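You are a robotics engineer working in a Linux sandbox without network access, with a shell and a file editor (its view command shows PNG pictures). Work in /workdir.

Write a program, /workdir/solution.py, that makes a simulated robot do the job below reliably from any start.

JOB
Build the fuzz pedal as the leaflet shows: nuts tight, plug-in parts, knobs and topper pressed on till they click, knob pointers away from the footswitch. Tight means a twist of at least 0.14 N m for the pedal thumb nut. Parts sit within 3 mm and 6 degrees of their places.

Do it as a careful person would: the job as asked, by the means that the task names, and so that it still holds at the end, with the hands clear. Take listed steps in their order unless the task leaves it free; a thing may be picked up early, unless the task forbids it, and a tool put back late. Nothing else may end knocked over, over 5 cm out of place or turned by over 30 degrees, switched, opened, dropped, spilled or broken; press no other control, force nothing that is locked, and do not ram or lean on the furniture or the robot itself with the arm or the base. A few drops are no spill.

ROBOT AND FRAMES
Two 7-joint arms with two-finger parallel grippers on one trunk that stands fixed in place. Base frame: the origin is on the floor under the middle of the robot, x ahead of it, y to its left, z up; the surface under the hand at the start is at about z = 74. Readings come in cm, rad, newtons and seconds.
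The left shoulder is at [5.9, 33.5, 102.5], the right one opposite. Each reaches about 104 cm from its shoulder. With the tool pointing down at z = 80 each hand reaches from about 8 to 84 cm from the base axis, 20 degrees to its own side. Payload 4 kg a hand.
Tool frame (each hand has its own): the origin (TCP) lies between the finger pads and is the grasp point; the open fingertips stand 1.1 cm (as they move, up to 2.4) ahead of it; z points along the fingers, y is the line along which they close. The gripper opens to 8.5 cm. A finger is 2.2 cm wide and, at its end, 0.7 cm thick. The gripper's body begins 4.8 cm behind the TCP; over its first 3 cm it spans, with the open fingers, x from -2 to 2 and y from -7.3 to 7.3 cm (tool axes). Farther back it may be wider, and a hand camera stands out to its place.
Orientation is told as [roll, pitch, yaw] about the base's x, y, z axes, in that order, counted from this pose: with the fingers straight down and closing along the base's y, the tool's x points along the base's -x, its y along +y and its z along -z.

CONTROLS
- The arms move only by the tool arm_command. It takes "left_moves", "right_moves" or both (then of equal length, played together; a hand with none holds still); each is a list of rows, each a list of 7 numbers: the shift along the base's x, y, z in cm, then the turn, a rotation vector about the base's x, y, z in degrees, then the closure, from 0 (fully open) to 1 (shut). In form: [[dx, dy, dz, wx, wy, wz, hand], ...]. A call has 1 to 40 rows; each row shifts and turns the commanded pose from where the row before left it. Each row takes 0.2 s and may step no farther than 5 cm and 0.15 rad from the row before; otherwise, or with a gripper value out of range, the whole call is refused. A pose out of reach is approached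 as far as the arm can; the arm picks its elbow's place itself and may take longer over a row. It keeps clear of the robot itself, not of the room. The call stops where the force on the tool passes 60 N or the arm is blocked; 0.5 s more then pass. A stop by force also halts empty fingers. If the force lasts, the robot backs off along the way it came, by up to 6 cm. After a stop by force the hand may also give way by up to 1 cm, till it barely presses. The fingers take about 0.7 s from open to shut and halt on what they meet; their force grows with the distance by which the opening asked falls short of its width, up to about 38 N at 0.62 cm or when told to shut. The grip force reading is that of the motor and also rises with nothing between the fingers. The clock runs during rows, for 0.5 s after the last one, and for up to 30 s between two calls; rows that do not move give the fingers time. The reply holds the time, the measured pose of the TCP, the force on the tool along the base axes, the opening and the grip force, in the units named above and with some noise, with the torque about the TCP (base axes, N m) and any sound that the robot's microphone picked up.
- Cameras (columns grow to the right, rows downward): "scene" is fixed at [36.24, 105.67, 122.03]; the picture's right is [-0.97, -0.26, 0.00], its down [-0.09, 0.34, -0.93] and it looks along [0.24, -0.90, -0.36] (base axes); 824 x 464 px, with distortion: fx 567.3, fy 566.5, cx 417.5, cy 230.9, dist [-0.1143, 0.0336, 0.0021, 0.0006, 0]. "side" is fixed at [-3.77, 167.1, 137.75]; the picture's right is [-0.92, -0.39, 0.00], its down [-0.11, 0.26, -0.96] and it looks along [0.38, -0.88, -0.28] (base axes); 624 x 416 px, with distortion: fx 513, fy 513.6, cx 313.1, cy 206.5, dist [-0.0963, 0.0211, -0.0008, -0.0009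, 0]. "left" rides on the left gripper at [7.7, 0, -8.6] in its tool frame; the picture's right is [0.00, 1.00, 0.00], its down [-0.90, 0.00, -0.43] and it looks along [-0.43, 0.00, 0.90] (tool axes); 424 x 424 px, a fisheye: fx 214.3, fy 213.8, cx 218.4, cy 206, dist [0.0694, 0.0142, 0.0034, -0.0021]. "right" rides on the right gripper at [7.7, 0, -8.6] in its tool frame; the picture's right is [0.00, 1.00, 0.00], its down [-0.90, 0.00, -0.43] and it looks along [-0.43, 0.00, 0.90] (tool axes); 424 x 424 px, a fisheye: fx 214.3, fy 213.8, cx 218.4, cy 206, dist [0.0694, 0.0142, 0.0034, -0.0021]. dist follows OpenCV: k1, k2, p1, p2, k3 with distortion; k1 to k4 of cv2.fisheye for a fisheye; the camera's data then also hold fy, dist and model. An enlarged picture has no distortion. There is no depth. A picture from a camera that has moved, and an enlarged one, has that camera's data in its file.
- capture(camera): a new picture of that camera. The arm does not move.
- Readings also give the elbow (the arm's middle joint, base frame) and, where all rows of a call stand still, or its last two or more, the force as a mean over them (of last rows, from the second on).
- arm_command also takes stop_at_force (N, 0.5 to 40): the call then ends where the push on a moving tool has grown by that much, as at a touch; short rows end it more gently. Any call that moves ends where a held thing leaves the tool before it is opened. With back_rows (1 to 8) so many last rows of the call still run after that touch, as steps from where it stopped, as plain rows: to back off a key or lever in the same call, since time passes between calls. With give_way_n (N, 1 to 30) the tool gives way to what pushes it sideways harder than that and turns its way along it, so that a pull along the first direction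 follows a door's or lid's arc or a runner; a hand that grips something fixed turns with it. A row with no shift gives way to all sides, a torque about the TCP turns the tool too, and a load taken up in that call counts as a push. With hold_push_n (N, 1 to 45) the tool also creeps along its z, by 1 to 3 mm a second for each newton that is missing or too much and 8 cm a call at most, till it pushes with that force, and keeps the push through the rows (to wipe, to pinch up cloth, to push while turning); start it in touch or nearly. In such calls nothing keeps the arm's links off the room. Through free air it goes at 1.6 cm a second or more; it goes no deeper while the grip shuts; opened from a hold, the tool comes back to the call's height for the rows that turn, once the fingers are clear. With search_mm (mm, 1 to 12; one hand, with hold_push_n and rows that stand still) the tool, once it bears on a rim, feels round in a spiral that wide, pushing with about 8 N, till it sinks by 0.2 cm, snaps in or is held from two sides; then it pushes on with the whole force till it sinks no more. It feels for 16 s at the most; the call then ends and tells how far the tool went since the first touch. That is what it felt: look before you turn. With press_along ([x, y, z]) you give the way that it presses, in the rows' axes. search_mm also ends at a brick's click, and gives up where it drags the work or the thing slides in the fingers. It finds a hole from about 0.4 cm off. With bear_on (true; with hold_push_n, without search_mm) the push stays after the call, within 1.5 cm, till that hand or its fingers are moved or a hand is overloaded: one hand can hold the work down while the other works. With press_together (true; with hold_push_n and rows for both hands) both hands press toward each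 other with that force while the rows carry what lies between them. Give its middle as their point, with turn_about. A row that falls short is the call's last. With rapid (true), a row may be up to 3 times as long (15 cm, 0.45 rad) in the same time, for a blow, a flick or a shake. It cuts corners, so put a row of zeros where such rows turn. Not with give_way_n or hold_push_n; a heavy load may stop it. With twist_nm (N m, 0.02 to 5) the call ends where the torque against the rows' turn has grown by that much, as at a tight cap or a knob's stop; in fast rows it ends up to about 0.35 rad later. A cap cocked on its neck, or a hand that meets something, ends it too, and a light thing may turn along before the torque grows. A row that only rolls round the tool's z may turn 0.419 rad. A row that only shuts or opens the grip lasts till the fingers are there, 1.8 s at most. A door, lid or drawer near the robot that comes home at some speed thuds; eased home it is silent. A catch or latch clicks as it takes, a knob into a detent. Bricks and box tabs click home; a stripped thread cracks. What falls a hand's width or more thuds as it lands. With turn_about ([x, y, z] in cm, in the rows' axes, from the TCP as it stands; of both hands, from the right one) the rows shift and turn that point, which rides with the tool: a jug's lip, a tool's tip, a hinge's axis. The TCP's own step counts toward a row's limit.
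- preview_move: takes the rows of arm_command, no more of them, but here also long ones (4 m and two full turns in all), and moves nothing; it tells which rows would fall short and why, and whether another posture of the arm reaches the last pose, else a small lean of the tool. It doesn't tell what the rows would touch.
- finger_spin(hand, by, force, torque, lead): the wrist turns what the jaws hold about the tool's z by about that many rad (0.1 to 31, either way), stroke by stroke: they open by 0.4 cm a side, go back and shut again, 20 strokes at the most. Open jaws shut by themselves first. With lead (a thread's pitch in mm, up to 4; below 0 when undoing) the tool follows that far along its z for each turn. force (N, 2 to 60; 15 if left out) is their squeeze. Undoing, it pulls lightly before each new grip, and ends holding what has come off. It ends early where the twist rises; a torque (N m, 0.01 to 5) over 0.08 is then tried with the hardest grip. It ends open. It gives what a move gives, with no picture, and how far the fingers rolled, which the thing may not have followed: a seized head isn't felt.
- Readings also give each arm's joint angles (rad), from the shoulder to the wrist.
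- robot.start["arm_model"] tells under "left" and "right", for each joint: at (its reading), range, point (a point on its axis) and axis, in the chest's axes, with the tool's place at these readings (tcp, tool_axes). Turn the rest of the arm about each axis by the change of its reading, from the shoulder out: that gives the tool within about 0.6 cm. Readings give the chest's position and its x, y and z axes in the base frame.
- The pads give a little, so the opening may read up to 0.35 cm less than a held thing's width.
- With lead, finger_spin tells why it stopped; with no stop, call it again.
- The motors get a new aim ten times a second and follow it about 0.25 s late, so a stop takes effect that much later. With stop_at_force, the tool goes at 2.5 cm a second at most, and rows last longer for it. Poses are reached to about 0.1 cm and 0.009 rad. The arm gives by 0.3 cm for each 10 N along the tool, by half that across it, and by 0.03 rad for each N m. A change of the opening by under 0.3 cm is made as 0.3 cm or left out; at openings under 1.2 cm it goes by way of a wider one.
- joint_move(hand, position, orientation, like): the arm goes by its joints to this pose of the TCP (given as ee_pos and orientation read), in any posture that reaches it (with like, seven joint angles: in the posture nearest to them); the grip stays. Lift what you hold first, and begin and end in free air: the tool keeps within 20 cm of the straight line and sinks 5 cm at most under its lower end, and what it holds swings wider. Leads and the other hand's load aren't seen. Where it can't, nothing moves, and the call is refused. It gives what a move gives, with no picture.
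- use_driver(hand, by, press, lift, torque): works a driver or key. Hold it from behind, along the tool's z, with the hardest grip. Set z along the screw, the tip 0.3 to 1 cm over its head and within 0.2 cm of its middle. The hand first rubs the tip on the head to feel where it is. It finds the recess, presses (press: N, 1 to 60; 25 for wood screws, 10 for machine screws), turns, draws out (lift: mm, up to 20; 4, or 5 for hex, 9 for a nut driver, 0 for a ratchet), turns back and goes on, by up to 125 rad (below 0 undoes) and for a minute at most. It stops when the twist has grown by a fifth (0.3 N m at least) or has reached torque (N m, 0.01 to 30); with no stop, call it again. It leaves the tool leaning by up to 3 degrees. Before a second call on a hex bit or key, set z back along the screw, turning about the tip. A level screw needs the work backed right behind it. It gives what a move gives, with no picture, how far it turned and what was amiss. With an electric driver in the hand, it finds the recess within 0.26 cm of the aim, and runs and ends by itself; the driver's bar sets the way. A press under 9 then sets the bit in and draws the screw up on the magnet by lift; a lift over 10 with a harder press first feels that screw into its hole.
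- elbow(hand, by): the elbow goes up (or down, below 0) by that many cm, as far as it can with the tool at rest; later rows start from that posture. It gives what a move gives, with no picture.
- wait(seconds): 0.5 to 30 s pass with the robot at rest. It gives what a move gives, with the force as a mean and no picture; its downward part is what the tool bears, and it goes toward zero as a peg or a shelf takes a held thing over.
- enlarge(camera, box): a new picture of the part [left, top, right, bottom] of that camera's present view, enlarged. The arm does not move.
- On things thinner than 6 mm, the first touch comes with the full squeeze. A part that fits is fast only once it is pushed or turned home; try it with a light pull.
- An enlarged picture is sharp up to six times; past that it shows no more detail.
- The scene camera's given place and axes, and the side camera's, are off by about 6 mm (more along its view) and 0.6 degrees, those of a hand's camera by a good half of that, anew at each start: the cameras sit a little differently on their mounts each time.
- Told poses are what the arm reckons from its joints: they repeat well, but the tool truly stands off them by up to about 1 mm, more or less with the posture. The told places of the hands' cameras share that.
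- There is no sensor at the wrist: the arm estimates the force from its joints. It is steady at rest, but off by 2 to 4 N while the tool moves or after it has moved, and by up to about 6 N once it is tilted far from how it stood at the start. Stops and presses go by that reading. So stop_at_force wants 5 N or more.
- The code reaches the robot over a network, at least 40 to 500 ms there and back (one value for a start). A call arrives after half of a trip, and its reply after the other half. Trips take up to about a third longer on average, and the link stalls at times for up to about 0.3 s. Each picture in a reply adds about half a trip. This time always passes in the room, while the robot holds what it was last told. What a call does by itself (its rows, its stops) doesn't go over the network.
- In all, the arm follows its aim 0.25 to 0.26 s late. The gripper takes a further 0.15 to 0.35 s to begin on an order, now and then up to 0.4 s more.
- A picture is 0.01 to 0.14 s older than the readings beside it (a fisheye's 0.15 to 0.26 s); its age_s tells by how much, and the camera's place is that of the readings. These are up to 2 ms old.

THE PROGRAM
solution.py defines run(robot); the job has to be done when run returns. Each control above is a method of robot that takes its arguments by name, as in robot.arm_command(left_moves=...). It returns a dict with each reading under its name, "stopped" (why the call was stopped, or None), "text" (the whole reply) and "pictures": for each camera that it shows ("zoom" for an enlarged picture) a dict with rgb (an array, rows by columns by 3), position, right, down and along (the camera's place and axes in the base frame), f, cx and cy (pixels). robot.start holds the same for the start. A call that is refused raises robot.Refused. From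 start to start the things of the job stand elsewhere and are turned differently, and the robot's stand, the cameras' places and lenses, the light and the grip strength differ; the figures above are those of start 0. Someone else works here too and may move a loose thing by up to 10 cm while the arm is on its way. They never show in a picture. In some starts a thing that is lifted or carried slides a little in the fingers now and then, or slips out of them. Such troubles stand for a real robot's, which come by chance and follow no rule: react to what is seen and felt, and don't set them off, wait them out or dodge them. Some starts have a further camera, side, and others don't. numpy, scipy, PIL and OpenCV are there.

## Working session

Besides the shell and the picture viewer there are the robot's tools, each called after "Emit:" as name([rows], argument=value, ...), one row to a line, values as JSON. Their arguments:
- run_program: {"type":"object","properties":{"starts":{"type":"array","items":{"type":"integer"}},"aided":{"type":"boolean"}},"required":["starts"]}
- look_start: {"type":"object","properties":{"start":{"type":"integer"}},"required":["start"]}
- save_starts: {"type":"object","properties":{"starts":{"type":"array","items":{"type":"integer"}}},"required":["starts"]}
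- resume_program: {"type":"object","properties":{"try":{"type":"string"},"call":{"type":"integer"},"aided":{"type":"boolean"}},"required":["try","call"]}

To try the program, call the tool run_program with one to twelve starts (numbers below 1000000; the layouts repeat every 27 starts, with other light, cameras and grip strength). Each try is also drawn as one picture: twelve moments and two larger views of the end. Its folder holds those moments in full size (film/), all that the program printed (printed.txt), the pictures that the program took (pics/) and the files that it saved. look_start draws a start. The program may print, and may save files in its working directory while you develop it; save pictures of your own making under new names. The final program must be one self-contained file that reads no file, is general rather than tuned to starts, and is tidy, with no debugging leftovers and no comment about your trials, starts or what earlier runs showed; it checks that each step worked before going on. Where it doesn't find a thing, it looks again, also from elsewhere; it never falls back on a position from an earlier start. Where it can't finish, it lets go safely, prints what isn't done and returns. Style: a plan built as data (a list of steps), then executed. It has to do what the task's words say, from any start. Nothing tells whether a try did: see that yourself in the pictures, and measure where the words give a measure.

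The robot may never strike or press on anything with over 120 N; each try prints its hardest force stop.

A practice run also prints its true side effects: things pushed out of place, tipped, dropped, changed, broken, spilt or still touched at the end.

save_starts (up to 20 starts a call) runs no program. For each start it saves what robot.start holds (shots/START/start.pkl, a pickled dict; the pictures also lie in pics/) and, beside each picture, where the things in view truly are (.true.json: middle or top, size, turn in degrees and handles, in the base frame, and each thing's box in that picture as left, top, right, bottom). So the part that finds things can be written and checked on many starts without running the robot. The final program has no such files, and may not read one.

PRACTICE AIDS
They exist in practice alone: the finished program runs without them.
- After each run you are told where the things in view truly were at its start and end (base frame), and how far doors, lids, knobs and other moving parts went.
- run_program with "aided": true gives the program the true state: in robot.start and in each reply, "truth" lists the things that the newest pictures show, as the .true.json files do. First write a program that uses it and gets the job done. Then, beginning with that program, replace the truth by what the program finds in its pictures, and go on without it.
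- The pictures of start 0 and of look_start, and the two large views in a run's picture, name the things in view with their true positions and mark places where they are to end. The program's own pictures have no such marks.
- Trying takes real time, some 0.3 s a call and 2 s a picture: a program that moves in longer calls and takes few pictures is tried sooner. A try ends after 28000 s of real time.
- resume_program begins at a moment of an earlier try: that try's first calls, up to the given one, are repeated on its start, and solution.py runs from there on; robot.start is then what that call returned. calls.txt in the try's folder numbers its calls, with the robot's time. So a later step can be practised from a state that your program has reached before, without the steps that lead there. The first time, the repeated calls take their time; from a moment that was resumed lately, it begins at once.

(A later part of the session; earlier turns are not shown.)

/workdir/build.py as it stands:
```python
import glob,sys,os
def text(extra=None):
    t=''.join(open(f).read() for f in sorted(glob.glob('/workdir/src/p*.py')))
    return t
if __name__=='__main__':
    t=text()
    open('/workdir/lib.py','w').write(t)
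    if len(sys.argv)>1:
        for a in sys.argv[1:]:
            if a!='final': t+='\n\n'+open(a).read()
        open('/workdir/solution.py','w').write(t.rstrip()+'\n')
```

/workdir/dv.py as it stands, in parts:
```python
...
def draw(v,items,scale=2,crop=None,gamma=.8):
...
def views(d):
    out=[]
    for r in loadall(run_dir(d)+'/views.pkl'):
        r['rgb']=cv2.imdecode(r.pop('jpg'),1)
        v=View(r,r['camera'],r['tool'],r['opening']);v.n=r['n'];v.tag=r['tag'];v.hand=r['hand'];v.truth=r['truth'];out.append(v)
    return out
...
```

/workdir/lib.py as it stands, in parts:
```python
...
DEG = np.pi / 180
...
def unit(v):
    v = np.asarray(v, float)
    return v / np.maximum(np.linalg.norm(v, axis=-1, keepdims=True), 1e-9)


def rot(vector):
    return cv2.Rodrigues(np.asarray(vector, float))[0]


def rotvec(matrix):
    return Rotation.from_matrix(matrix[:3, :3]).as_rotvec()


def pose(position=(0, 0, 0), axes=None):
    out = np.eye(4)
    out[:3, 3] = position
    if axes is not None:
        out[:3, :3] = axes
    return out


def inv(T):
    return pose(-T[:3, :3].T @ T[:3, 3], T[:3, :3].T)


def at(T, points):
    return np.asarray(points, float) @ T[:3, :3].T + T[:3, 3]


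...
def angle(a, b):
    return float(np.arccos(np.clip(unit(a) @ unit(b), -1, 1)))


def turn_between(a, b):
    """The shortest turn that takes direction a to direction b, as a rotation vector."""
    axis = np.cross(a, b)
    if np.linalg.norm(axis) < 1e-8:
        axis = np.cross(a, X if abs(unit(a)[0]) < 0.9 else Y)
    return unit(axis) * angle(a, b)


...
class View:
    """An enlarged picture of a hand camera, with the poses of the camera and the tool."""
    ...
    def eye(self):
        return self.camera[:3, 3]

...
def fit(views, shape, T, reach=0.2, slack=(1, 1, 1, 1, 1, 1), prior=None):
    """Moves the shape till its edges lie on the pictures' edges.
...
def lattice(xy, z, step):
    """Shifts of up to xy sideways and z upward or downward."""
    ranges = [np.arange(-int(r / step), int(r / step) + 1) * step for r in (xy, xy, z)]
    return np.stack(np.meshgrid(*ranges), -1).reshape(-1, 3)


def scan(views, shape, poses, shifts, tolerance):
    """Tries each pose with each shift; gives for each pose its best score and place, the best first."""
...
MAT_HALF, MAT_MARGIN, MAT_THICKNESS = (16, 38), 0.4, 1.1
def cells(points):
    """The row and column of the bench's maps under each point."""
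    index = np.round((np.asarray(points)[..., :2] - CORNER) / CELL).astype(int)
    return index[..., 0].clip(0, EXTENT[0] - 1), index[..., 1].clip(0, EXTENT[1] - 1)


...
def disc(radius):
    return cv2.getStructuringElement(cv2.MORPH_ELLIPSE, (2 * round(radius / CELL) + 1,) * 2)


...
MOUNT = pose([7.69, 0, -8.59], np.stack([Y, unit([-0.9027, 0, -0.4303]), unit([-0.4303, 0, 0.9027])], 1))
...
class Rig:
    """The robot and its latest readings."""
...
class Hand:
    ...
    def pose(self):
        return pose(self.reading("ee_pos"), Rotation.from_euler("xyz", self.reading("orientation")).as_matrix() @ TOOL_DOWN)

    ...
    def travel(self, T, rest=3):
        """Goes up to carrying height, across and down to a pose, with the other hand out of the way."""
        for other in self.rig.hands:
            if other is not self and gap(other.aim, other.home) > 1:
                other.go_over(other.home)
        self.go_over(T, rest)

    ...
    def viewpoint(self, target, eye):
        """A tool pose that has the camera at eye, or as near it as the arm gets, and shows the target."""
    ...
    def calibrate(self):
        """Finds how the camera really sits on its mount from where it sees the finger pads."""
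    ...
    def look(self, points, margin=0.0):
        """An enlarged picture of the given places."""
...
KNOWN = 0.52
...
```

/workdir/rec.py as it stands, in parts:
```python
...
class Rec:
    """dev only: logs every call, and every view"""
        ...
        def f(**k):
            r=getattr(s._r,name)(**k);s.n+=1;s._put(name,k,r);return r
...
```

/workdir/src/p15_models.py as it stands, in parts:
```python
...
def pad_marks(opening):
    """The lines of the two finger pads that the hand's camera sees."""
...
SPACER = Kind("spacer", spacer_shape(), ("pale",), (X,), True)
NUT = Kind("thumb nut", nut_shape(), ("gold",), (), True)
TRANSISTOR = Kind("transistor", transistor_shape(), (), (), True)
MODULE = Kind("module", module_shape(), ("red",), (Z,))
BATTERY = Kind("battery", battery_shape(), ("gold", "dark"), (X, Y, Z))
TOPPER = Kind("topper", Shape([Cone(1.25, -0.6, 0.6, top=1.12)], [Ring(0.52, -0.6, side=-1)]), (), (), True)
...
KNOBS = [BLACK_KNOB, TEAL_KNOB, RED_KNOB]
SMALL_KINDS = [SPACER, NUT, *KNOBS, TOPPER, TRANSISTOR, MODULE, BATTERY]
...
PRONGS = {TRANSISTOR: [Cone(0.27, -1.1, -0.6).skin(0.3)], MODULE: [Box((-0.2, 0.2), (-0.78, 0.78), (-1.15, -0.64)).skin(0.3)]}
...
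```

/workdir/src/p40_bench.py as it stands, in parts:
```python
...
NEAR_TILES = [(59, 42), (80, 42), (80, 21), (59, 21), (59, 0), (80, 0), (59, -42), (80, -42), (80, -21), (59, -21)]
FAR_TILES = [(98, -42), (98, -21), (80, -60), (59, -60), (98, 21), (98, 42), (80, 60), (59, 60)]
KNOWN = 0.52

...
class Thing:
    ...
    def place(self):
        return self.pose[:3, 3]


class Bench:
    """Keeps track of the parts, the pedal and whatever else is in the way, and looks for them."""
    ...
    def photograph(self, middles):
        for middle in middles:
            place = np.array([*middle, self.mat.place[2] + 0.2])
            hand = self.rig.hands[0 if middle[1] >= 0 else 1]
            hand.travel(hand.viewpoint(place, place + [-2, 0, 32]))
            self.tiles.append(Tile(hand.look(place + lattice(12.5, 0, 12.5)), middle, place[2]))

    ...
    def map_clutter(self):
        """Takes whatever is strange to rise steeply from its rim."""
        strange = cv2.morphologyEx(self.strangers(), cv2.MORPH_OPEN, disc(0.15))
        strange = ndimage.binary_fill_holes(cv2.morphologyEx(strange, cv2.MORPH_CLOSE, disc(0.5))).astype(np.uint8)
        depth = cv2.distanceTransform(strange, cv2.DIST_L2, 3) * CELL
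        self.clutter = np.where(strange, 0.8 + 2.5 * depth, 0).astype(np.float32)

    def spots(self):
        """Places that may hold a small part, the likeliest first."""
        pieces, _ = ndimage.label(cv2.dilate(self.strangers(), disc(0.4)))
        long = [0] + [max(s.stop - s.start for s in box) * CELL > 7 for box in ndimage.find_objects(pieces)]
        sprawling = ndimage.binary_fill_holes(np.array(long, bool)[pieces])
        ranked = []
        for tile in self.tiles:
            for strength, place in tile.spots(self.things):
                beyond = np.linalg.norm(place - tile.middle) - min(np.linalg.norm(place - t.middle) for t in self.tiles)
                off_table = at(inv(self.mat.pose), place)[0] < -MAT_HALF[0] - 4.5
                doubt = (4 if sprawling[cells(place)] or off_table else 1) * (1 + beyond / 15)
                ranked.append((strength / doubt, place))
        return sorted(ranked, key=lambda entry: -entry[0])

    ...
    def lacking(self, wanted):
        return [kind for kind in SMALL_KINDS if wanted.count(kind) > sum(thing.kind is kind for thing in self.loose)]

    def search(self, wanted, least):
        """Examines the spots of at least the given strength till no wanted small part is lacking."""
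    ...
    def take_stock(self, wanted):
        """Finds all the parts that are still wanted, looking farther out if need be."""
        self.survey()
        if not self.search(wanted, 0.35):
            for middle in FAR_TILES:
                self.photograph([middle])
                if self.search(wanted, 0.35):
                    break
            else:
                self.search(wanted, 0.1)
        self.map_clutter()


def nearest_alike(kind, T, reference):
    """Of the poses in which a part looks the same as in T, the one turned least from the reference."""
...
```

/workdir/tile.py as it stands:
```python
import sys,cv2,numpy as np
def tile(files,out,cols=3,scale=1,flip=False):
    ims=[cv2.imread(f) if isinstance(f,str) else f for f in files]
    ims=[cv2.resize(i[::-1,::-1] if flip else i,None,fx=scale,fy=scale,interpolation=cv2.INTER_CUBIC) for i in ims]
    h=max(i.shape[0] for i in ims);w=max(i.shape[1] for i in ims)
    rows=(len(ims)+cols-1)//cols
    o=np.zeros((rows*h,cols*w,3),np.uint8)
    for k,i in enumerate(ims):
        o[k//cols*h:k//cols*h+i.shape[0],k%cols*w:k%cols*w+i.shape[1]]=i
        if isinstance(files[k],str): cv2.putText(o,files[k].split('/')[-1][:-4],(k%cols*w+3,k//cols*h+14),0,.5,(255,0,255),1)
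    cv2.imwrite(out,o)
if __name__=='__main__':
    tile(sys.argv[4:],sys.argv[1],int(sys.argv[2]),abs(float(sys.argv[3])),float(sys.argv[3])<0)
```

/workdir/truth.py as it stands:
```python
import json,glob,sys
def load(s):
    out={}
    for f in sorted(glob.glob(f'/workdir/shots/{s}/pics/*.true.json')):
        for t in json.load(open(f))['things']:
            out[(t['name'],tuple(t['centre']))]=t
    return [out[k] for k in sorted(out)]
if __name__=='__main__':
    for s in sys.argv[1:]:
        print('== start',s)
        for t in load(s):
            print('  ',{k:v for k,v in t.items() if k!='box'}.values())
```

```bash
cd /workdir && python3 - <<'EOF'
s=open('src/p40_bench.py').read()
s=s.replace('''        sprawling = ndimage.binary_fill_holes(np.array(long, bool)[pieces])
''','''        sprawling = cv2.dilate(ndimage.binary_fill_holes(np.array(long, bool)[pieces]).astype(np.uint8), disc(0.6))
''')
s=s.replace('''                off_table = at(inv(self.mat.pose), place)[0] < -MAT_HALF[0] - 4.5
                doubt = (4 if sprawling[cells(place)] or off_table else 1) * (1 + beyond / 15)
''','''                on_mat = at(inv(self.mat.pose), place)[:2]
                corner, off_table = np.linalg.norm(abs(on_mat) - MAT_HALF) < 1.3, on_mat[0] < -MAT_HALF[0] - 4.5
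                doubt = (4 if sprawling[cells(place)] or off_table else 1.7 if corner else 1) * (1 + beyond / 15)
''')
a=s.index("        if not self.search(wanted, 0.35):");b=s.index("        self.map_clutter()\n\n\ndef")
s=s[:a]+'''        for middles, least in WIDER_SEARCH:
            self.photograph(middles)
            if self.search(wanted, least):
                break
'''+s[b:]
s=s.replace('''FAR_TILES = [(98, -42), (98, -21), (80, -60), (59, -60), (98, 21), (98, 42), (80, 60), (59, 60)]
''','''WIDER_SEARCH = [([], 0.5), ([(98, -35)], 0.5), ([], 0.2), ([(80, -60), (59, -60), (98, 35), (80, 60), (59, 60)], 0.2), ([], 0.1)]
''')
open('src/p40_bench.py','w').write(s)
EOF
cat > d2.py <<'EOF'
WANT=[SPACER]*4+[NUT]*4+[TRANSISTOR]*2+[MODULE,BATTERY,TOPPER]+KNOBS
_rec=recognise
def recognise(views,place,kinds):
    t=_time.process_time();f=_rec(views,place,kinds)
    LOG.write(f'{views[0].n} rec {place[:2].round(1)} '+' '.join('%s %.2f;'%(k.name,r.score) for k,r in f[:2])+' %.1fs\n'%(_time.process_time()-t));LOG.flush()
    FITS.append((views[0].n,place,[(k.name,r.pose,r.score) for k,r in f]))
    return f
LOG=open('dev.txt','w');FITS=[]
def run(robot):
    global TAG
    rig=Rig(Rec(robot));L,R=rig.hands
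    R.calibrate();L.calibrate()
    B=Bench(rig);B.take_stock(WANT)
    L.travel(L.viewpoint(np.array([95,0,85.]),np.array([70,5,105.])));TAG='leaflet';L.look([[90,-30,75],[90,30,75],[100,0,100]])
    _pickle.dump(dict(mounts=[L.mount,R.mount],mat=B.mat.pose,pedal=B.pedal,loose=[(t.kind.name,t.pose,t.aligned) for t in B.loose],fixtures=[(t.kind.name,t.pose) for t in B.fixtures],clutter=B.clutter.astype(np.float16),fits=FITS),open('stock.pkl','wb'))
    print('lacking',[k.name for k in B.lacking(WANT)],len(FITS),'real %d cpu %d'%(_time.time()-rig.robot.t0,_time.process_time()))
EOF
python3 build.py rec.py d2.py
```

```text
(no output)
```

Emit:
run_program(starts=[0,1,2,3,4,5,6,7,8], aided=true)

```text
start 0: the program ran to its end; ended at 278 s after 138 calls; force stops 0; side effects: none; picture: runs/017_start0/film.png
truly, at the start (base frame, cm): pedal base middle [72.5, -2.5, 78.3], turned -90.0 degrees; board spacer middle [66.3, 46.9, 74.6], turned -177.0 degrees; board spacer middle [53.7, 34.3, 75.7], turned -49.0 degrees; board spacer middle [55.1, 27.9, 75.7], turned 88.0 degrees; board spacer middle [51.0, 14.1, 74.6], turned -90.0 degrees; fuzz circuit board middle [74.0, 14.5, 78.3], turned -90.0 degrees; block battery middle [59.7, -29.0, 75.9], turned -149.0 degrees; pedal wall frame middle [73.5, -20.0, 77.1], turned -90.0 degrees; pedal face plate middle [74.0, 30.5, 77.3], turned -90.0 degrees; germanium transistor middle [52.9, 7.0, 75.6], turned 87.0 degrees; germanium transistor middle [52.1, -11.1, 74.5], turned 64.0 degrees; clipping module middle [55.2, -6.5, 75.7], turned 18.0 degrees; pedal thumb nut middle [61.2, 8.9, 75.7], turned 140.0 degrees; pedal thumb nut middle [60.0, -15.0, 75.7], turned -41.0 degrees; pedal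 thumb nut middle [57.8, -0.7, 75.7], turned 170.0 degrees; pedal thumb nut middle [53.4, -1.9, 75.7], turned 151.0 degrees
truly, at the end (base frame, cm): pedal base middle [72.5, -2.5, 78.3], turned -90.0 degrees; board spacer middle [66.3, 46.9, 74.6], turned -177.0 degrees; board spacer middle [53.7, 34.3, 75.7], turned -49.0 degrees; board spacer middle [55.1, 27.9, 75.7], turned 88.0 degrees; board spacer middle [51.0, 14.1, 74.6], turned -90.0 degrees; fuzz circuit board middle [74.0, 14.5, 78.3], turned -90.0 degrees; block battery middle [59.7, -29.0, 75.9], turned -149.0 degrees; pedal wall frame middle [73.5, -20.0, 77.1], turned -90.0 degrees; pedal face plate middle [74.0, 30.5, 77.3], turned -90.0 degrees; germanium transistor middle [52.9, 7.0, 75.6], turned 87.0 degrees; germanium transistor middle [52.1, -11.1, 74.5], turned 64.0 degrees; clipping module middle [55.2, -6.5, 75.7], turned 18.0 degrees; pedal thumb nut middle [61.2, 8.9, 75.7], turned 140.0 degrees; pedal thumb nut middle [60.0, -15.0, 75.7], turned -41.0 degrees; pedal thumb nut middle [57.8, -0.7, 75.7], turned 170.0 degrees; pedal thumb nut middle [53.4, -1.9, 75.7], turned 151.0 degrees
lacking [] 16 real 447 cpu 79

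start 1: the program ran to its end; ended at 317 s after 144 calls; force stops 0; side effects: none; picture: runs/017_start1/film.png
truly, at the start (base frame, cm): pedal base middle [72.5, -12.5, 78.3], turned -90.0 degrees; board spacer middle [72.5, 37.9, 74.6], turned 140.0 degrees; board spacer middle [59.3, 33.1, 74.6], turned -89.0 degrees; board spacer middle [54.3, 18.2, 75.7], turned -134.0 degrees; board spacer middle [53.9, -7.5, 75.7], turned 99.0 degrees; fuzz circuit board middle [74.0, 4.5, 78.3], turned -90.0 degrees; block battery middle [82.8, -45.6, 75.9], turned -105.0 degrees; pedal wall frame middle [73.5, -30.0, 77.1], turned -90.0 degrees; pedal face plate middle [74.0, 20.5, 77.3], turned -90.0 degrees; germanium transistor middle [56.5, -4.0, 75.6], turned 19.0 degrees; germanium transistor middle [54.6, -34.2, 75.6], turned -17.0 degrees; clipping module middle [51.7, -24.2, 75.1], turned 146.0 degrees; pedal thumb nut middle [59.2, 7.7, 75.7], turned 26.0 degrees; pedal thumb nut middle [60.6, -12.1, 75.7], turned -37.0 degrees; pedal thumb nut middle [56.2, 12.8, 75.7], turned 131.0 degrees; pedal thumb nut middle [53.2, 0.6, 75.7], turned -53.0 degrees
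truly, at the end (base frame, cm): pedal base middle [72.5, -12.5, 78.3], turned -90.0 degrees; board spacer middle [72.5, 37.9, 74.6], turned 140.0 degrees; board spacer middle [59.3, 33.1, 74.6], turned -89.0 degrees; board spacer middle [54.3, 18.2, 75.7], turned -134.0 degrees; board spacer middle [53.9, -7.5, 75.7], turned 99.0 degrees; fuzz circuit board middle [74.0, 4.5, 78.3], turned -90.0 degrees; block battery middle [82.8, -45.6, 75.9], turned -105.0 degrees; pedal wall frame middle [73.5, -30.0, 77.1], turned -90.0 degrees; pedal face plate middle [74.0, 20.5, 77.3], turned -90.0 degrees; germanium transistor middle [56.5, -4.0, 75.6], turned 19.0 degrees; germanium transistor middle [54.6, -34.2, 75.6], turned -17.0 degrees; clipping module middle [51.7, -24.2, 75.1], turned 146.0 degrees; pedal thumb nut middle [59.2, 7.7, 75.7], turned 26.0 degrees; pedal thumb nut middle [60.6, -12.1, 75.7], turned -37.0 degrees; pedal thumb nut middle [56.2, 12.8, 75.7], turned 131.0 degrees; pedal thumb nut middle [53.2, 0.6, 75.7], turned -53.0 degrees
lacking [] 16 real 461 cpu 62

start 2: the program ran to its end; ended at 300 s after 140 calls; force stops 0; side effects: none; picture: runs/017_start2/film.png
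truly, at the start (base frame, cm): pedal base middle [72.5, -2.5, 78.3], turned -90.0 degrees; board spacer middle [62.5, 30.3, 75.7], turned -176.0 degrees; board spacer middle [74.5, 41.9, 74.6], turned 172.0 degrees; board spacer middle [57.5, 24.9, 75.7], turned -90.0 degrees; board spacer middle [61.6, 0.0, 75.7], turned -127.0 degrees; fuzz circuit board middle [74.0, 14.5, 78.3], turned -90.0 degrees; block battery middle [52.5, -27.0, 75.8], turned -135.0 degrees; pedal wall frame middle [74.4, -27.3, 77.1], turned 91.0 degrees; pedal face plate middle [74.0, 30.5, 77.3], turned -90.0 degrees; germanium transistor middle [60.8, 15.8, 75.6], turned 20.0 degrees; germanium transistor middle [59.0, 11.7, 75.6], turned 111.0 degrees; clipping module middle [56.3, -7.0, 75.7], turned -179.0 degrees; pedal thumb nut middle [59.5, 7.8, 75.7], turned 85.0 degrees; pedal thumb nut middle [65.2, -13.4, 75.7], turned 112.0 degrees; pedal thumb nut middle [55.9, 20.5, 75.7], turned -157.0 degrees; pedal thumb nut middle [62.0, 21.0, 75.7], turned 127.0 degrees
truly, at the end (base frame, cm): pedal base middle [72.5, -2.5, 78.3], turned -90.0 degrees; board spacer middle [62.5, 30.3, 75.7], turned -176.0 degrees; board spacer middle [74.5, 41.9, 74.6], turned 172.0 degrees; board spacer middle [57.5, 24.9, 75.7], turned -90.0 degrees; board spacer middle [61.6, 0.0, 75.7], turned -127.0 degrees; fuzz circuit board middle [74.0, 14.5, 78.3], turned -90.0 degrees; block battery middle [52.5, -27.0, 75.8], turned -135.0 degrees; pedal wall frame middle [74.4, -27.3, 77.1], turned 91.0 degrees; pedal face plate middle [74.0, 30.5, 77.3], turned -90.0 degrees; germanium transistor middle [60.8, 15.8, 75.6], turned 20.0 degrees; germanium transistor middle [59.0, 11.7, 75.6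], turned 111.0 degrees; clipping module middle [56.3, -7.0, 75.7], turned -179.0 degrees; pedal thumb nut middle [59.5, 7.8, 75.7], turned 85.0 degrees; pedal thumb nut middle [65.2, -13.4, 75.7], turned 112.0 degrees; pedal thumb nut middle [55.9, 20.5, 75.7], turned -157.0 degrees; pedal thumb nut middle [62.0, 21.0, 75.7], turned 127.0 degrees
lacking [] 16 real 451 cpu 64

start 3: the program ran to its end; ended at 289 s after 142 calls; force stops 0; side effects: none; picture: runs/017_start3/film.png
truly, at the start (base frame, cm): pedal base middle [72.5, -7.5, 78.3], turned -90.0 degrees; board spacer middle [55.3, 31.3, 75.7], turned 115.0 degrees; board spacer middle [58.5, 34.0, 74.6], turned 81.0 degrees; board spacer middle [54.8, 20.2, 75.7], turned 116.0 degrees; board spacer middle [55.9, 14.6, 75.7], turned -94.0 degrees; fuzz circuit board middle [74.0, 9.5, 78.3], turned -90.0 degrees; block battery middle [60.8, -30.4, 75.9], turned 26.0 degrees; pedal wall frame middle [73.5, -25.0, 77.1], turned -90.0 degrees; pedal face plate middle [74.0, 25.5, 77.3], turned -90.0 degrees; germanium transistor middle [60.4, 15.7, 75.6], turned -40.0 degrees; germanium transistor middle [61.8, -2.5, 75.6], turned 102.0 degrees; clipping module middle [62.0, 4.3, 75.7], turned -107.0 degrees; pedal thumb nut middle [52.0, 13.6, 74.6], turned 25.0 degrees; pedal thumb nut middle [61.6, 11.4, 75.7], turned 23.0 degrees; pedal thumb nut middle [50.2, 5.4, 74.6], turned 22.0 degrees; pedal thumb nut middle [57.8, 2.7, 75.7], turned -73.0 degrees
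truly, at the end (base frame, cm): pedal base middle [72.5, -7.5, 78.3], turned -90.0 degrees; board spacer middle [55.3, 31.3, 75.7], turned 115.0 degrees; board spacer middle [58.5, 34.0, 74.6], turned 81.0 degrees; board spacer middle [54.8, 20.2, 75.7], turned 116.0 degrees; board spacer middle [55.9, 14.6, 75.7], turned -94.0 degrees; fuzz circuit board middle [74.0, 9.5, 78.3], turned -90.0 degrees; block battery middle [60.8, -30.4, 75.9], turned 26.0 degrees; pedal wall frame middle [73.5, -25.0, 77.1], turned -90.0 degrees; pedal face plate middle [74.0, 25.5, 77.3], turned -90.0 degrees; germanium transistor middle [60.4, 15.7, 75.6], turned -40.0 degrees; germanium transistor middle [61.8, -2.5, 75.6], turned 102.0 degrees; clipping module middle [62.0, 4.3, 75.7], turned -107.0 degrees; pedal thumb nut middle [52.0, 13.6, 74.6], turned 25.0 degrees; pedal thumb nut middle [61.6, 11.4, 75.7], turned 23.0 degrees; pedal thumb nut middle [50.2, 5.4, 74.6], turned 22.0 degrees; pedal thumb nut middle [57.8, 2.7, 75.7], turned -73.0 degrees
lacking [] 16 real 460 cpu 69

start 4: the program ran to its end; ended at 330 s after 140 calls; force stops 0; side effects: none; picture: runs/017_start4/film.png
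truly, at the start (base frame, cm): pedal base middle [72.5, 2.5, 78.3], turned -90.0 degrees; board spacer middle [63.2, 35.8, 75.7], turned 135.0 degrees; board spacer middle [63.7, 48.7, 74.6], turned -109.0 degrees; board spacer middle [59.1, 30.6, 75.7], turned 175.0 degrees; board spacer middle [62.6, 15.2, 75.7], turned 50.0 degrees; fuzz circuit board middle [74.0, 19.5, 78.3], turned -90.0 degrees; block battery middle [76.7, -28.6, 75.9], turned -98.0 degrees; pedal wall frame middle [73.5, -15.0, 77.1], turned -90.0 degrees; pedal face plate middle [74.0, 35.5, 77.3], turned -90.0 degrees; germanium transistor middle [58.6, -3.3, 75.6], turned -47.0 degrees; germanium transistor middle [53.0, 6.8, 75.6], turned -51.0 degrees; clipping module middle [51.9, -7.8, 74.7], turned 89.0 degrees; pedal thumb nut middle [63.2, 21.2, 75.7], turned 35.0 degrees; pedal thumb nut middle [57.3, 4.2, 75.7], turned 7.0 degrees; pedal thumb nut middle [53.1, 0.8, 75.7], turned 44.0 degrees; pedal thumb nut middle [57.3, 8.7, 75.7], turned -144.0 degrees
truly, at the end (base frame, cm): pedal base middle [72.5, 2.5, 78.3], turned -90.0 degrees; board spacer middle [63.2, 35.8, 75.7], turned 135.0 degrees; board spacer middle [63.7, 48.7, 74.6], turned -109.0 degrees; board spacer middle [59.1, 30.6, 75.7], turned 175.0 degrees; board spacer middle [62.6, 15.2, 75.7], turned 50.0 degrees; fuzz circuit board middle [74.0, 19.5, 78.3], turned -90.0 degrees; block battery middle [76.7, -28.6, 75.9], turned -98.0 degrees; pedal wall frame middle [73.5, -15.0, 77.1], turned -90.0 degrees; pedal face plate middle [74.0, 35.5, 77.3], turned -90.0 degrees; germanium transistor middle [58.6, -3.3, 75.6], turned -47.0 degrees; germanium transistor middle [53.0, 6.8, 75.6], turned -51.0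 degrees; clipping module middle [51.9, -7.8, 74.7], turned 89.0 degrees; pedal thumb nut middle [63.2, 21.2, 75.7], turned 35.0 degrees; pedal thumb nut middle [57.3, 4.2, 75.7], turned 7.0 degrees; pedal thumb nut middle [53.1, 0.8, 75.7], turned 44.0 degrees; pedal thumb nut middle [57.3, 8.7, 75.7], turned -144.0 degrees
lacking [] 16 real 480 cpu 74

start 5: the program ran to its end; ended at 331 s after 150 calls; force stops 0; side effects: none; picture: runs/017_start5/film.png
truly, at the start (base frame, cm): pedal base middle [72.5, -2.5, 78.3], turned -90.0 degrees; board spacer middle [57.7, 39.5, 74.6], turned -180.0 degrees; board spacer middle [54.6, 43.5, 74.6], turned -109.0 degrees; board spacer middle [57.5, 24.9, 75.7], turned -90.0 degrees; board spacer middle [54.8, 14.5, 75.7], turned 128.0 degrees; fuzz circuit board middle [74.0, 14.5, 78.3], turned -90.0 degrees; block battery middle [53.4, -6.8, 75.9], turned 38.0 degrees; pedal wall frame middle [73.5, -20.0, 77.1], turned -90.0 degrees; pedal face plate middle [74.0, 30.5, 77.3], turned -90.0 degrees; germanium transistor middle [61.6, -24.7, 75.6], turned 80.0 degrees; germanium transistor middle [59.9, -12.9, 75.6], turned 5.0 degrees; clipping module middle [51.3, -25.4, 74.9], turned -113.0 degrees; pedal thumb nut middle [53.2, 20.8, 75.7], turned -21.0 degrees; pedal thumb nut middle [61.3, -17.6, 75.7], turned -87.0 degrees; pedal thumb nut middle [53.2, -19.1, 75.7], turned -106.0 degrees; pedal thumb nut middle [53.4, 9.3, 75.7], turned 112.0 degrees
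truly, at the end (base frame, cm): pedal base middle [72.5, -2.5, 78.3], turned -90.0 degrees; board spacer middle [57.7, 39.5, 74.6], turned -180.0 degrees; board spacer middle [54.6, 43.5, 74.6], turned -109.0 degrees; board spacer middle [57.5, 24.9, 75.7], turned -90.0 degrees; board spacer middle [54.8, 14.5, 75.7], turned 128.0 degrees; fuzz circuit board middle [74.0, 14.5, 78.3], turned -90.0 degrees; block battery middle [53.4, -6.8, 75.9], turned 38.0 degrees; pedal wall frame middle [73.5, -20.0, 77.1], turned -90.0 degrees; pedal face plate middle [74.0, 30.5, 77.3], turned -90.0 degrees; germanium transistor middle [61.6, -24.7, 75.6], turned 80.0 degrees; germanium transistor middle [59.9, -12.9, 75.6], turned 5.0 degrees; clipping module middle [51.3, -25.4, 74.9], turned -113.0 degrees; pedal thumb nut middle [53.2, 20.8, 75.7], turned -21.0 degrees; pedal thumb nut middle [61.3, -17.6, 75.7], turned -87.0 degrees; pedal thumb nut middle [53.2, -19.1, 75.7], turned -106.0 degrees; pedal thumb nut middle [53.4, 9.3, 75.7], turned 112.0 degrees
lacking [] 18 real 508 cpu 76

start 6: the program crashed; ended at 2227 s after 986 calls; force stops 0; side effects: none; picture: runs/017_start6/film.png
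truly, at the start (base frame, cm): pedal base middle [72.5, -12.5, 78.3], turned -90.0 degrees; board spacer middle [68.5, 36.0, 74.6], turned 179.0 degrees; board spacer middle [57.6, 29.7, 74.6], turned 110.0 degrees; board spacer middle [61.1, 15.0, 75.7], turned -54.0 degrees; board spacer middle [57.8, -6.4, 75.7], turned 91.0 degrees; fuzz circuit board middle [74.0, 4.5, 78.3], turned -90.0 degrees; block battery middle [57.8, -39.5, 75.9], turned -90.0 degrees; pedal wall frame middle [73.5, -30.0, 77.1], turned -90.0 degrees; pedal face plate middle [74.0, 20.5, 77.3], turned -90.0 degrees; germanium transistor middle [58.9, -17.3, 75.6], turned 98.0 degrees; clipping module middle [56.9, -33.6, 75.9], turned 0.0 degrees; pedal thumb nut middle [54.1, 8.9, 75.7], turned -46.0 degrees; pedal thumb nut middle [57.6, -10.4, 75.7], turned 96.0 degrees; pedal thumb nut middle [50.9, -18.7, 75.0], turned -95.0 degrees; pedal thumb nut middle [53.6, -4.1, 75.7], turned 16.0 degrees; pedal knob middle [84.4, -18.2, 76.0], turned -57.0 degrees
truly, at the end (base frame, cm): pedal base middle [72.5, -12.5, 78.3], turned -90.0 degrees; board spacer middle [68.5, 36.0, 74.6], turned 179.0 degrees; board spacer middle [57.6, 29.7, 74.6], turned 110.0 degrees; board spacer middle [61.1, 15.0, 75.7], turned -54.0 degrees; board spacer middle [57.8, -6.4, 75.7], turned 91.0 degrees; fuzz circuit board middle [74.0, 4.5, 78.3], turned -90.0 degrees; block battery middle [57.8, -39.5, 75.9], turned -90.0 degrees; pedal wall frame middle [73.5, -30.0, 77.1], turned -90.0 degrees; pedal face plate middle [74.0, 20.5, 77.3], turned -90.0 degrees; germanium transistor middle [58.9, -17.3, 75.6], turned 98.0 degrees; germanium transistor middle [77.8, -45.2, 75.6], turned 134.0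 degrees; clipping module middle [56.9, -33.6, 75.9], turned 0.0 degrees; pedal thumb nut middle [54.1, 8.9, 75.7], turned -46.0 degrees; pedal thumb nut middle [57.6, -10.4, 75.7], turned 96.0 degrees; pedal thumb nut middle [50.9, -18.7, 75.0], turned -95.0 degrees; pedal thumb nut middle [53.6, -4.1, 75.7], turned 16.0 degrees
Traceback (most recent call last):
  File "solution.py", line 1276, in run
    B=Bench(rig);B.take_stock(WANT)
                 ~~~~~~~~~~~~^^^^^^
  File "solution.py", line 1222, in take_stock
    if self.search(wanted, least):
       ~~~~~~~~~~~^^^^^^^^^^^^^^^
  File "solution.py", line 1214, in search
    self.examine(place)
    ~~~~~~~~~~~~^^^^^^^
  File "solution.py", line 1175, in examine
    views = self.pictures(hand or self.nearer_hand(place), place, 2.8, eyes, ignore=SMALL_KINDS)
  File "solution.py", line 1092, in pictures
    hand.travel(hand.viewpoint(middle, middle + outward @ eye))
                ~~~~~~~~~~~~~~^^^^^^^^^^^^^^^^^^^^^^^^^^^^^^^^
  File "solution.py", line 959, in viewpoint
    raise Trouble(f"the {self.name} hand cannot look at {np.round(target, 1)}")
<run_path>.Trouble: the left hand cannot look at [41.8  8.3 75.3]

start 7: the program ran to its end; ended at 333 s after 144 calls; force stops 0; side effects: none; picture: runs/017_start7/film.png
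truly, at the start (base frame, cm): pedal base middle [72.5, -2.5, 78.3], turned -90.0 degrees; board spacer middle [74.7, 43.7, 74.6], turned 22.0 degrees; board spacer middle [64.8, 44.1, 74.6], turned 57.0 degrees; board spacer middle [60.1, 26.1, 75.7], turned -64.0 degrees; board spacer middle [61.7, 16.6, 75.7], turned -70.0 degrees; fuzz circuit board middle [74.0, 14.5, 78.3], turned -90.0 degrees; block battery middle [51.3, -26.7, 75.3], turned -90.0 degrees; pedal wall frame middle [73.5, -20.0, 77.1], turned -90.0 degrees; pedal face plate middle [74.0, 30.5, 77.3], turned -90.0 degrees; germanium transistor middle [61.6, -5.5, 75.6], turned -45.0 degrees; germanium transistor middle [55.9, -7.8, 75.6], turned 123.0 degrees; clipping module middle [54.2, 7.4, 75.7], turned 54.0 degrees; pedal thumb nut middle [52.0, 23.8, 74.8], turned 63.0 degrees; pedal thumb nut middle [61.3, -14.2, 75.7], turned -9.0 degrees; pedal thumb nut middle [51.9, -0.8, 75.0], turned 88.0 degrees; pedal thumb nut middle [58.9, 4.6, 75.7], turned -6.0 degrees
truly, at the end (base frame, cm): pedal base middle [72.5, -2.5, 78.3], turned -90.0 degrees; board spacer middle [74.7, 43.7, 74.6], turned 22.0 degrees; board spacer middle [64.8, 44.1, 74.6], turned 57.0 degrees; board spacer middle [60.1, 26.1, 75.7], turned -64.0 degrees; board spacer middle [61.7, 16.6, 75.7], turned -70.0 degrees; fuzz circuit board middle [74.0, 14.5, 78.3], turned -90.0 degrees; block battery middle [51.3, -26.7, 75.3], turned -90.0 degrees; pedal wall frame middle [73.5, -20.0, 77.1], turned -90.0 degrees; pedal face plate middle [74.0, 30.5, 77.3], turned -90.0 degrees; germanium transistor middle [61.6, -5.5, 75.6], turned -45.0 degrees; germanium transistor middle [55.9, -7.8, 75.6], turned 123.0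 degrees; clipping module middle [54.2, 7.4, 75.7], turned 54.0 degrees; pedal thumb nut middle [52.0, 23.8, 74.8], turned 63.0 degrees; pedal thumb nut middle [61.3, -14.2, 75.7], turned -9.0 degrees; pedal thumb nut middle [51.9, -0.8, 75.0], turned 88.0 degrees; pedal thumb nut middle [58.9, 4.6, 75.7], turned -6.0 degrees
lacking [] 16 real 480 cpu 76

start 8: the program ran to its end; ended at 378 s after 176 calls; force stops 0; side effects: none; picture: runs/017_start8/film.png
truly, at the start (base frame, cm): pedal base middle [72.5, -7.5, 78.3], turned -90.0 degrees; board spacer middle [60.9, 26.0, 75.7], turned 53.0 degrees; board spacer middle [67.2, 39.9, 74.6], turned -101.0 degrees; board spacer middle [53.3, 20.6, 75.7], turned 15.0 degrees; board spacer middle [51.6, -7.4, 74.6], turned 89.0 degrees; fuzz circuit board middle [74.0, 9.5, 78.3], turned -90.0 degrees; block battery middle [56.4, -31.1, 75.9], turned -6.0 degrees; pedal wall frame middle [73.5, -25.0, 77.1], turned -90.0 degrees; pedal face plate middle [74.0, 25.5, 77.3], turned -90.0 degrees; germanium transistor middle [52.3, -1.1, 74.8], turned -177.0 degrees; germanium transistor middle [61.3, -14.7, 75.6], turned -171.0 degrees; clipping module middle [51.5, -23.8, 75.1], turned 122.0 degrees; pedal thumb nut middle [54.8, 16.0, 75.7], turned 148.0 degrees; pedal thumb nut middle [57.2, 11.6, 75.7], turned 117.0 degrees; pedal thumb nut middle [53.6, -15.9, 75.7], turned 40.0 degrees; pedal thumb nut middle [61.2, -9.4, 75.7], turned 171.0 degrees
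truly, at the end (base frame, cm): pedal base middle [72.5, -7.5, 78.3], turned -90.0 degrees; board spacer middle [60.9, 26.0, 75.7], turned 53.0 degrees; board spacer middle [67.2, 39.9, 74.6], turned -101.0 degrees; board spacer middle [53.3, 20.6, 75.7], turned 15.0 degrees; board spacer middle [51.6, -7.4, 74.6], turned 89.0 degrees; fuzz circuit board middle [74.0, 9.5, 78.3], turned -90.0 degrees; block battery middle [56.4, -31.1, 75.9], turned -6.0 degrees; pedal wall frame middle [73.5, -25.0, 77.1], turned -90.0 degrees; pedal face plate middle [74.0, 25.5, 77.3], turned -90.0 degrees; germanium transistor middle [52.3, -1.1, 74.8], turned -177.0 degrees; germanium transistor middle [61.3, -14.7, 75.6], turned -171.0 degrees; clipping module middle [51.5, -23.8, 75.1], turned 122.0 degrees; pedal thumb nut middle [54.8, 16.0, 75.7], turned 148.0 degrees; pedal thumb nut middle [57.2, 11.6, 75.7], turned 117.0 degrees; pedal thumb nut middle [53.6, -15.9, 75.7], turned 40.0 degrees; pedal thumb nut middle [61.2, -9.4, 75.7], turned 171.0 degrees
lacking [] 21 real 578 cpu 90
```

```bash
cd /workdir
head -24 runs/017_start6/dev.txt | cut -c1-90; echo; tail -8 runs/017_start8/dev.txt; tail -4 runs/017_start5/dev.txt
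cat > t17.py <<'EOF'
from dv import *
from truth import load
import sys,os
for d in sys.argv[1:]:
    if not os.path.exists(d+'/stock.pkl'):continue
    s=int(d.split('start')[1]);S=pickle.load(open(d+'/stock.pkl','rb'));tr=load(s%27);out=[]
    sc={}
    for n,p,f in S['fits']:
        if f and f[0][2]>KNOWN:sc[f[0][0],tuple(f[0][1][:3,3])]=f[0][2]
    for name,T,al in S['loose']:
        k=[k for k in SMALL_KINDS if k.name==name]
        if not k:continue
        k=k[0];c=at(T,[0,0,-.25 if k in PRONGS else 0]);tilt=round(angle(T[:3,2],Z)/DEG)
        score=min(((np.linalg.norm(np.array(p)-T[:3,3]),v) for (n,p),v in sc.items() if n==name))[1]
        m=[t for t in tr if name.split()[-1] in t['name'] and np.linalg.norm(c-t['centre'])<1]
        if m:
            e=c-m[0]['centre'];dt=abs(tilt-m[0]['tilt'])
            if k in(SPACER,BATTERY):dt=min(dt,abs(180-tilt-m[0]['tilt']))
            if abs(e).max()>.15 or dt>3 or score<.6:out.append(f'{name} e{e.round(2)} tilt {tilt}/{m[0]["tilt"]} s{score:.2f}')
        else:out.append(f'{name.split()[0]}({c[0]:.0f},{c[1]:.0f})t{tilt}s{score:.2f}'+('' if al else '?'))
    print(s,'; '.join(out))
EOF
python3 t17.py runs/017_start*
```

```text
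37 rec [ 57.1 -40.1] battery 0.75; topper 0.44; 13.0s
43 rec [ 57.6 -10.2] thumb nut 0.76; 1.5s
50 rec [54.3  8.9] thumb nut 0.80; 1.1s
57 rec [ 66.  -52.7] red knob 0.90; 1.2s
63 rec [ 74.4 -49. ] teal knob 0.91; 1.4s
69 rec [53.7 -4. ] thumb nut 0.77; 1.0s
75 rec [ 84.2 -17.9] black knob 0.88; 1.1s
82 rec [60.9 15.1] spacer 0.92; 0.9s
88 rec [68.  36.3] spacer 0.85; 0.8s
95 rec [ 77.7 -44.8] transistor 0.61; spacer 0.36; 4.1s
101 rec [ 89.7 -36. ] topper 0.71; spacer 0.27; 2.7s
107 rec [ 51.1 -18.7] thumb nut 0.66; transistor 0.44; 10.3s
113 rec [ 57.5 -34. ] module 0.85; topper 0.51; 16.0s
119 rec [57.8 -6.2] spacer 0.89; 0.8s
126 rec [57.5 29.4] spacer 0.78; 0.7s
133 rec [ 58.7 -17.3] transistor 0.52; spacer 0.34; 5.8s
140 rec [75.7 50.2] topper 0.31; transistor 0.29; 3.1s
149 rec [ 76.1 -48.7] teal knob 0.36; transistor 0.29; 3.5s
155 rec [ 72.2 -48.1] topper 0.30; transistor 0.29; 2.8s
161 rec [ 89.5 -34.9] topper 0.23; transistor 0.20; 2.9s
167 rec [ 77.4 -44.1] transistor 0.58; spacer 0.34; 4.1s
173 rec [ 57.7 -35.5] module 0.58; topper 0.37; 13.5s
180 rec [60.9 50.2] topper 0.28; transistor 0.26; 3.1s
187 rec [ 89.  -35.4] topper 0.44; spacer 0.23; 2.9s

123 rec [ 61.4 -14.8] transistor 0.67; topper 0.28; 5.7s
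129 rec [52.6 -0.8] transistor 0.73; topper 0.38; 2.8s
135 rec [ 92.8 -15.6] topper 0.44; spacer 0.42; 4.8s
141 rec [ 92.8 -17.1] transistor 0.44; topper 0.36; 4.0s
147 rec [ 92.8 -14. ] spacer 0.41; topper 0.38; 4.7s
153 rec [ 53.8 -18. ] topper 0.38; transistor 0.24; 2.9s
160 rec [79.8 54.8] transistor 0.32; topper 0.30; 2.9s
169 rec [ 97.8 -34.2] topper 0.72; spacer 0.29; 1.9s
124 rec [97.9 10.6] spacer 0.36; transistor 0.32; 4.0s
130 rec [97.1  8.9] spacer 0.47; topper 0.44; 5.5s
137 rec [ 59.8 -12.9] transistor 0.68; spacer 0.33; 5.7s
143 rec [ 61.1 -24.7] transistor 0.66; spacer 0.27; 4.7s
0 red(69,-37)t0s0.96; topper(76,-33)t0s0.63; black(85,-25)t0s0.85; teal(51,-36)t93s0.89?
1 thumb nut e[-0.07 -0.02  0.35] tilt 0/0 s0.76; black(91,-35)t0s0.90; red(67,-48)t0s0.92; thumb nut e[-0.15  0.02  0.01] tilt 0/0 s0.77; teal(54,-49)t0s0.89; spacer e[-0.06 -0.06  0.31] tilt 0/0 s0.87; topper(88,-35)t180s0.83
2 topper(92,-30)t0s0.73; red(59,-31)t0s0.96; teal(62,-42)t0s0.94; black(88,-24)t93s0.81?; transistor e[-0.06 -0.02 -0.22] tilt 80/90 s0.58
3 red(64,-42)t0s0.97; black(75,-38)t0s0.89; topper(85,-37)t0s0.68; teal(74,-43)t0s0.88
4 battery e[-0.04 -0.05  0.4 ] tilt 0/0 s0.74; topper(91,-27)t0s0.68; red(60,-30)t0s0.94; teal(65,-30)t0s0.83; black(84,-2)t0s0.80; module e[ 0.37 -0.03  0.31] tilt 48/43 s0.76; transistor e[-0.05 -0.02  0.31] tilt 90/90 s0.61
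5 red(61,-33)t0s0.97; teal(72,-40)t93s0.92?; topper(89,-25)t0s0.73; black(83,-31)t0s0.90
7 topper(93,-32)t0s0.71; red(71,-40)t0s0.93; black(86,-24)t0s0.86; battery e[-0.15  0.06 -0.03] tilt 90/90 s0.64; teal(61,-37)t0s0.87
8 black(76,-38)t0s0.92; red(62,-46)t0s0.92; teal(62,-38)t0s0.89; topper(98,-34)t0s0.72
```

```bash
cd /workdir && cat > t18.py <<'EOF'
from dv import *
from truth import load
import sys,os
for d in sys.argv[1:]:
    if not os.path.exists(d+'/stock.pkl'):continue
    s=int(d.split('start')[1]);S=pickle.load(open(d+'/stock.pkl','rb'));tr=load(s%27);E={0:[],1:[]}
    for n,p,f in S['fits']:
        if f and f[0][2]>KNOWN:
            name,T,_=f[0];k=[k for k in SMALL_KINDS if k.name==name][0];c=at(T,[0,0,-.25 if k in PRONGS else 0])
            m=[t for t in tr if name.split()[-1] in t['name'] and np.linalg.norm(c-t['centre'])<1]
            if m:E[int(p[1]<0)].append(c-m[0]['centre'])
    for h in(0,1):print(s,'LR'[h],np.mean(E[h],0).round(2),np.std(E[h],0).round(2),np.array(E[h])[:,2].round(2),(S['mounts'][h][:3,3]-MOUNT[:3,3]).round(2),(rotvec(S['mounts'][h]@inv(MOUNT))/DEG).round(2))
EOF
python3 t18.py runs/017_start*
```

```text
0 L [-0.07 -0.07  0.  ] [0.03 0.03 0.05] [ 0.02  0.07 -0.03  0.03  0.   -0.08] [-0.12  0.28 -0.24] [-0.06 -0.26  0.06]
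0 R [ 0.1  -0.01  0.01] [0.01 0.02 0.06] [ 0.07  0.02  0.05 -0.04  0.04 -0.08] [ 0.09  0.01 -0.53] [-0.11  0.03 -0.09]
1 L [-0.06 -0.02  0.3 ] [0.02 0.02 0.03] [0.35 0.28 0.31 0.3  0.31 0.26] [-0.33 -0.06 -0.7 ] [-0.01 -0.02 -0.05]
1 R [ 0.08 -0.06 -0.02] [0.03 0.03 0.04] [ 0.03  0.01 -0.03 -0.01 -0.09  0.  ] [ 0.42 -0.   -0.63] [ 0.23  0.33 -0.34]
2 L [-0.02 -0.02 -0.01] [0.02 0.01 0.08] [-0.03  0.03  0.03  0.03  0.06 -0.22 -0.01  0.04  0.02] [-0.36  0.24  0.15] [ 0.19 -0.08 -0.21]
2 R [ 0.05  0.03 -0.02] [0.   0.01 0.01] [-0.02 -0.03  0.  ] [-0.19 -0.1  -0.35] [0.2  0.04 0.29]
3 L [ 0.08  0.01 -0.05] [0.02 0.01 0.04] [-0.03  0.   -0.01 -0.07  0.01 -0.09 -0.08 -0.07 -0.04 -0.08] [ 0.17  0.09 -0.21] [-0.3   0.04 -0.17]
3 R [ 0.    0.01 -0.02] [0.01 0.01 0.01] [-0.01 -0.03] [-0.14  0.25  0.32] [-0.38  0.37  0.2 ]
4 L [-0.06  0.05 -0.04] [0.02 0.02 0.03] [-0.07 -0.08 -0.   -0.01  0.   -0.06 -0.05 -0.04 -0.08] [-0.18 -0.08 -0.4 ] [-0.1  -0.01  0.02]
4 R [ 0.1  -0.03  0.35] [0.19 0.02 0.04] [0.4  0.31 0.33] [-0.34  0.05 -0.63] [0.46 0.13 0.01]
5 L [ 0.06 -0.1   0.03] [0.02 0.03 0.03] [ 0.02  0.02  0.07 -0.01  0.03  0.07] [-0.46  0.33  0.48] [-0.17  0.14 -0.02]
5 R [-0.04 -0.02 -0.02] [0.01 0.03 0.03] [-0.03  0.   -0.02  0.03 -0.05 -0.05] [ 0.17 -0.27 -0.2 ] [ 0.1   0.05 -0.16]
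7 L [-0.01 -0.03  0.01] [0.02 0.02 0.03] [ 0.02 -0.08  0.02  0.01  0.02  0.02  0.02] [-0.35  0.03  0.9 ] [0.33 0.08 0.35]
7 R [-0.11  0.01 -0.05] [0.03 0.03 0.03] [-0.04 -0.   -0.06 -0.06 -0.09] [0.04 0.28 0.25] [-0.43  0.22  0.05]
8 L [ 0.   -0.01 -0.  ] [0.01 0.02 0.03] [-0.    0.04  0.01 -0.05 -0.01] [-0.29  0.16  0.62] [-0.05  0.08 -0.09]
8 R [0.05 0.   0.02] [0.02 0.03 0.05] [ 0.03  0.05  0.09 -0.01  0.06 -0.01 -0.08] [-0.15 -0.12  0.28] [ 0.11 -0.04 -0.4 ]
```

```bash
cd /workdir && cat > t19.py <<'EOF'
from dv import *
import sys
def first(d,n):
    out=[]
    with open(d+'/views.pkl','rb') as h:
        for _ in range(n):
            r=pickle.load(h);r['rgb']=cv2.imdecode(r.pop('jpg'),1);v=View(r,r['camera'],r['tool'],r['opening']);v.tag=r['tag'];v.hand=r['hand'];out.append(v)
    return out
if __name__=='__main__':
  ims=[]
  for s in range(9):
   A=first(f'runs/017_start{s}',8)
   for h in('left','right'):
    V=[v for v in A if v.hand==h and v.tag=='calibrate'];n=len(V);V=V[-2:]
    for v in V:v.camera=MOUNT;v.screens=[]
    sh=[pad_marks(v.opening) for v in V];toward=unit(MOUNT[:3,3])
    F=scan(V,sh,[pose(d*toward) for d in np.arange(-1.4,1.4,.08)],lattice(1.1,0,.04)@rot(turn_between(Z,toward)).T,.05)
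    R=[fit(V,sh,T,.12,(.5,.5,.5,.012,.012,.012),np.eye(4)) for _,T in F[:10]]
    b=max(R,key=lambda r:r.score)
    print(s,h,n,[v.opening for v in V],'first',R[0].pose[:3,3],round(R[0].score,2),'best',b.pose[:3,3],round(b.score,2))
    if (s,h) in((1,'left'),(4,'right')):ims+=[draw(v,[(q,R[0].pose)],1.9,gamma=.55) for v,q in zip(V,sh)]
  tile(ims[:2],'pics/a.png',2)
EOF
python3 t19.py
```

```text
0 left 2 [1.79, 8.48] first [ 0.16  -0.281  0.272] 0.89 best [ 0.16  -0.281  0.272] 0.89
0 right 2 [1.79, 8.53] first [-0.095 -0.043  0.529] 0.86 best [-0.095 -0.043  0.529] 0.86
1 left 2 [1.84, 8.51] first [0.334 0.052 0.706] 0.82 best [0.332 0.052 0.38 ] 0.93
1 right 2 [1.84, 8.48] first [-0.47  -0.009  0.584] 0.94 best [-0.47  -0.009  0.584] 0.94
2 left 2 [1.77, 8.53] first [ 0.376 -0.243 -0.143] 0.9 best [ 0.376 -0.243 -0.143] 0.9
2 right 2 [1.77, 8.53] first [0.186 0.166 0.348] 0.91 best [0.186 0.166 0.348] 0.91
3 left 2 [1.78, 8.5] first [-0.174 -0.158  0.204] 0.89 best [-0.174 -0.158  0.204] 0.89
3 right 2 [1.78, 8.47] first [ 0.084 -0.278 -0.369] 0.94 best [ 0.084 -0.278 -0.369] 0.94
4 left 2 [1.81, 8.53] first [0.179 0.068 0.403] 0.94 best [0.179 0.068 0.403] 0.94
4 right 2 [1.81, 8.53] first [0.321 0.028 0.618] 0.79 best [0.324 0.025 0.248] 0.92
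5 left 2 [1.75, 8.53] first [ 0.44  -0.353 -0.496] 0.94 best [ 0.44  -0.353 -0.496] 0.94
5 right 2 [1.8, 8.53] first [-0.177  0.261  0.194] 0.91 best [-0.177  0.261  0.194] 0.91
6 left 2 [1.76, 8.48] first [-0.217 -0.246  0.296] 0.93 best [-0.217 -0.246  0.296] 0.93
6 right 2 [1.76, 8.53] first [0.302 0.128 0.042] 0.94 best [0.302 0.128 0.042] 0.94
7 left 2 [1.79, 8.52] first [ 0.335  0.056 -0.911] 0.93 best [ 0.335  0.056 -0.911] 0.93
7 right 2 [1.79, 8.52] first [-0.074 -0.334 -0.278] 0.83 best [-0.074 -0.334 -0.278] 0.83
8 left 2 [1.8, 8.53] first [ 0.277 -0.174 -0.633] 0.85 best [ 0.277 -0.174 -0.634] 0.85
8 right 2 [1.76, 8.53] first [ 0.151  0.079 -0.277] 0.94 best [ 0.151  0.079 -0.277] 0.94
```

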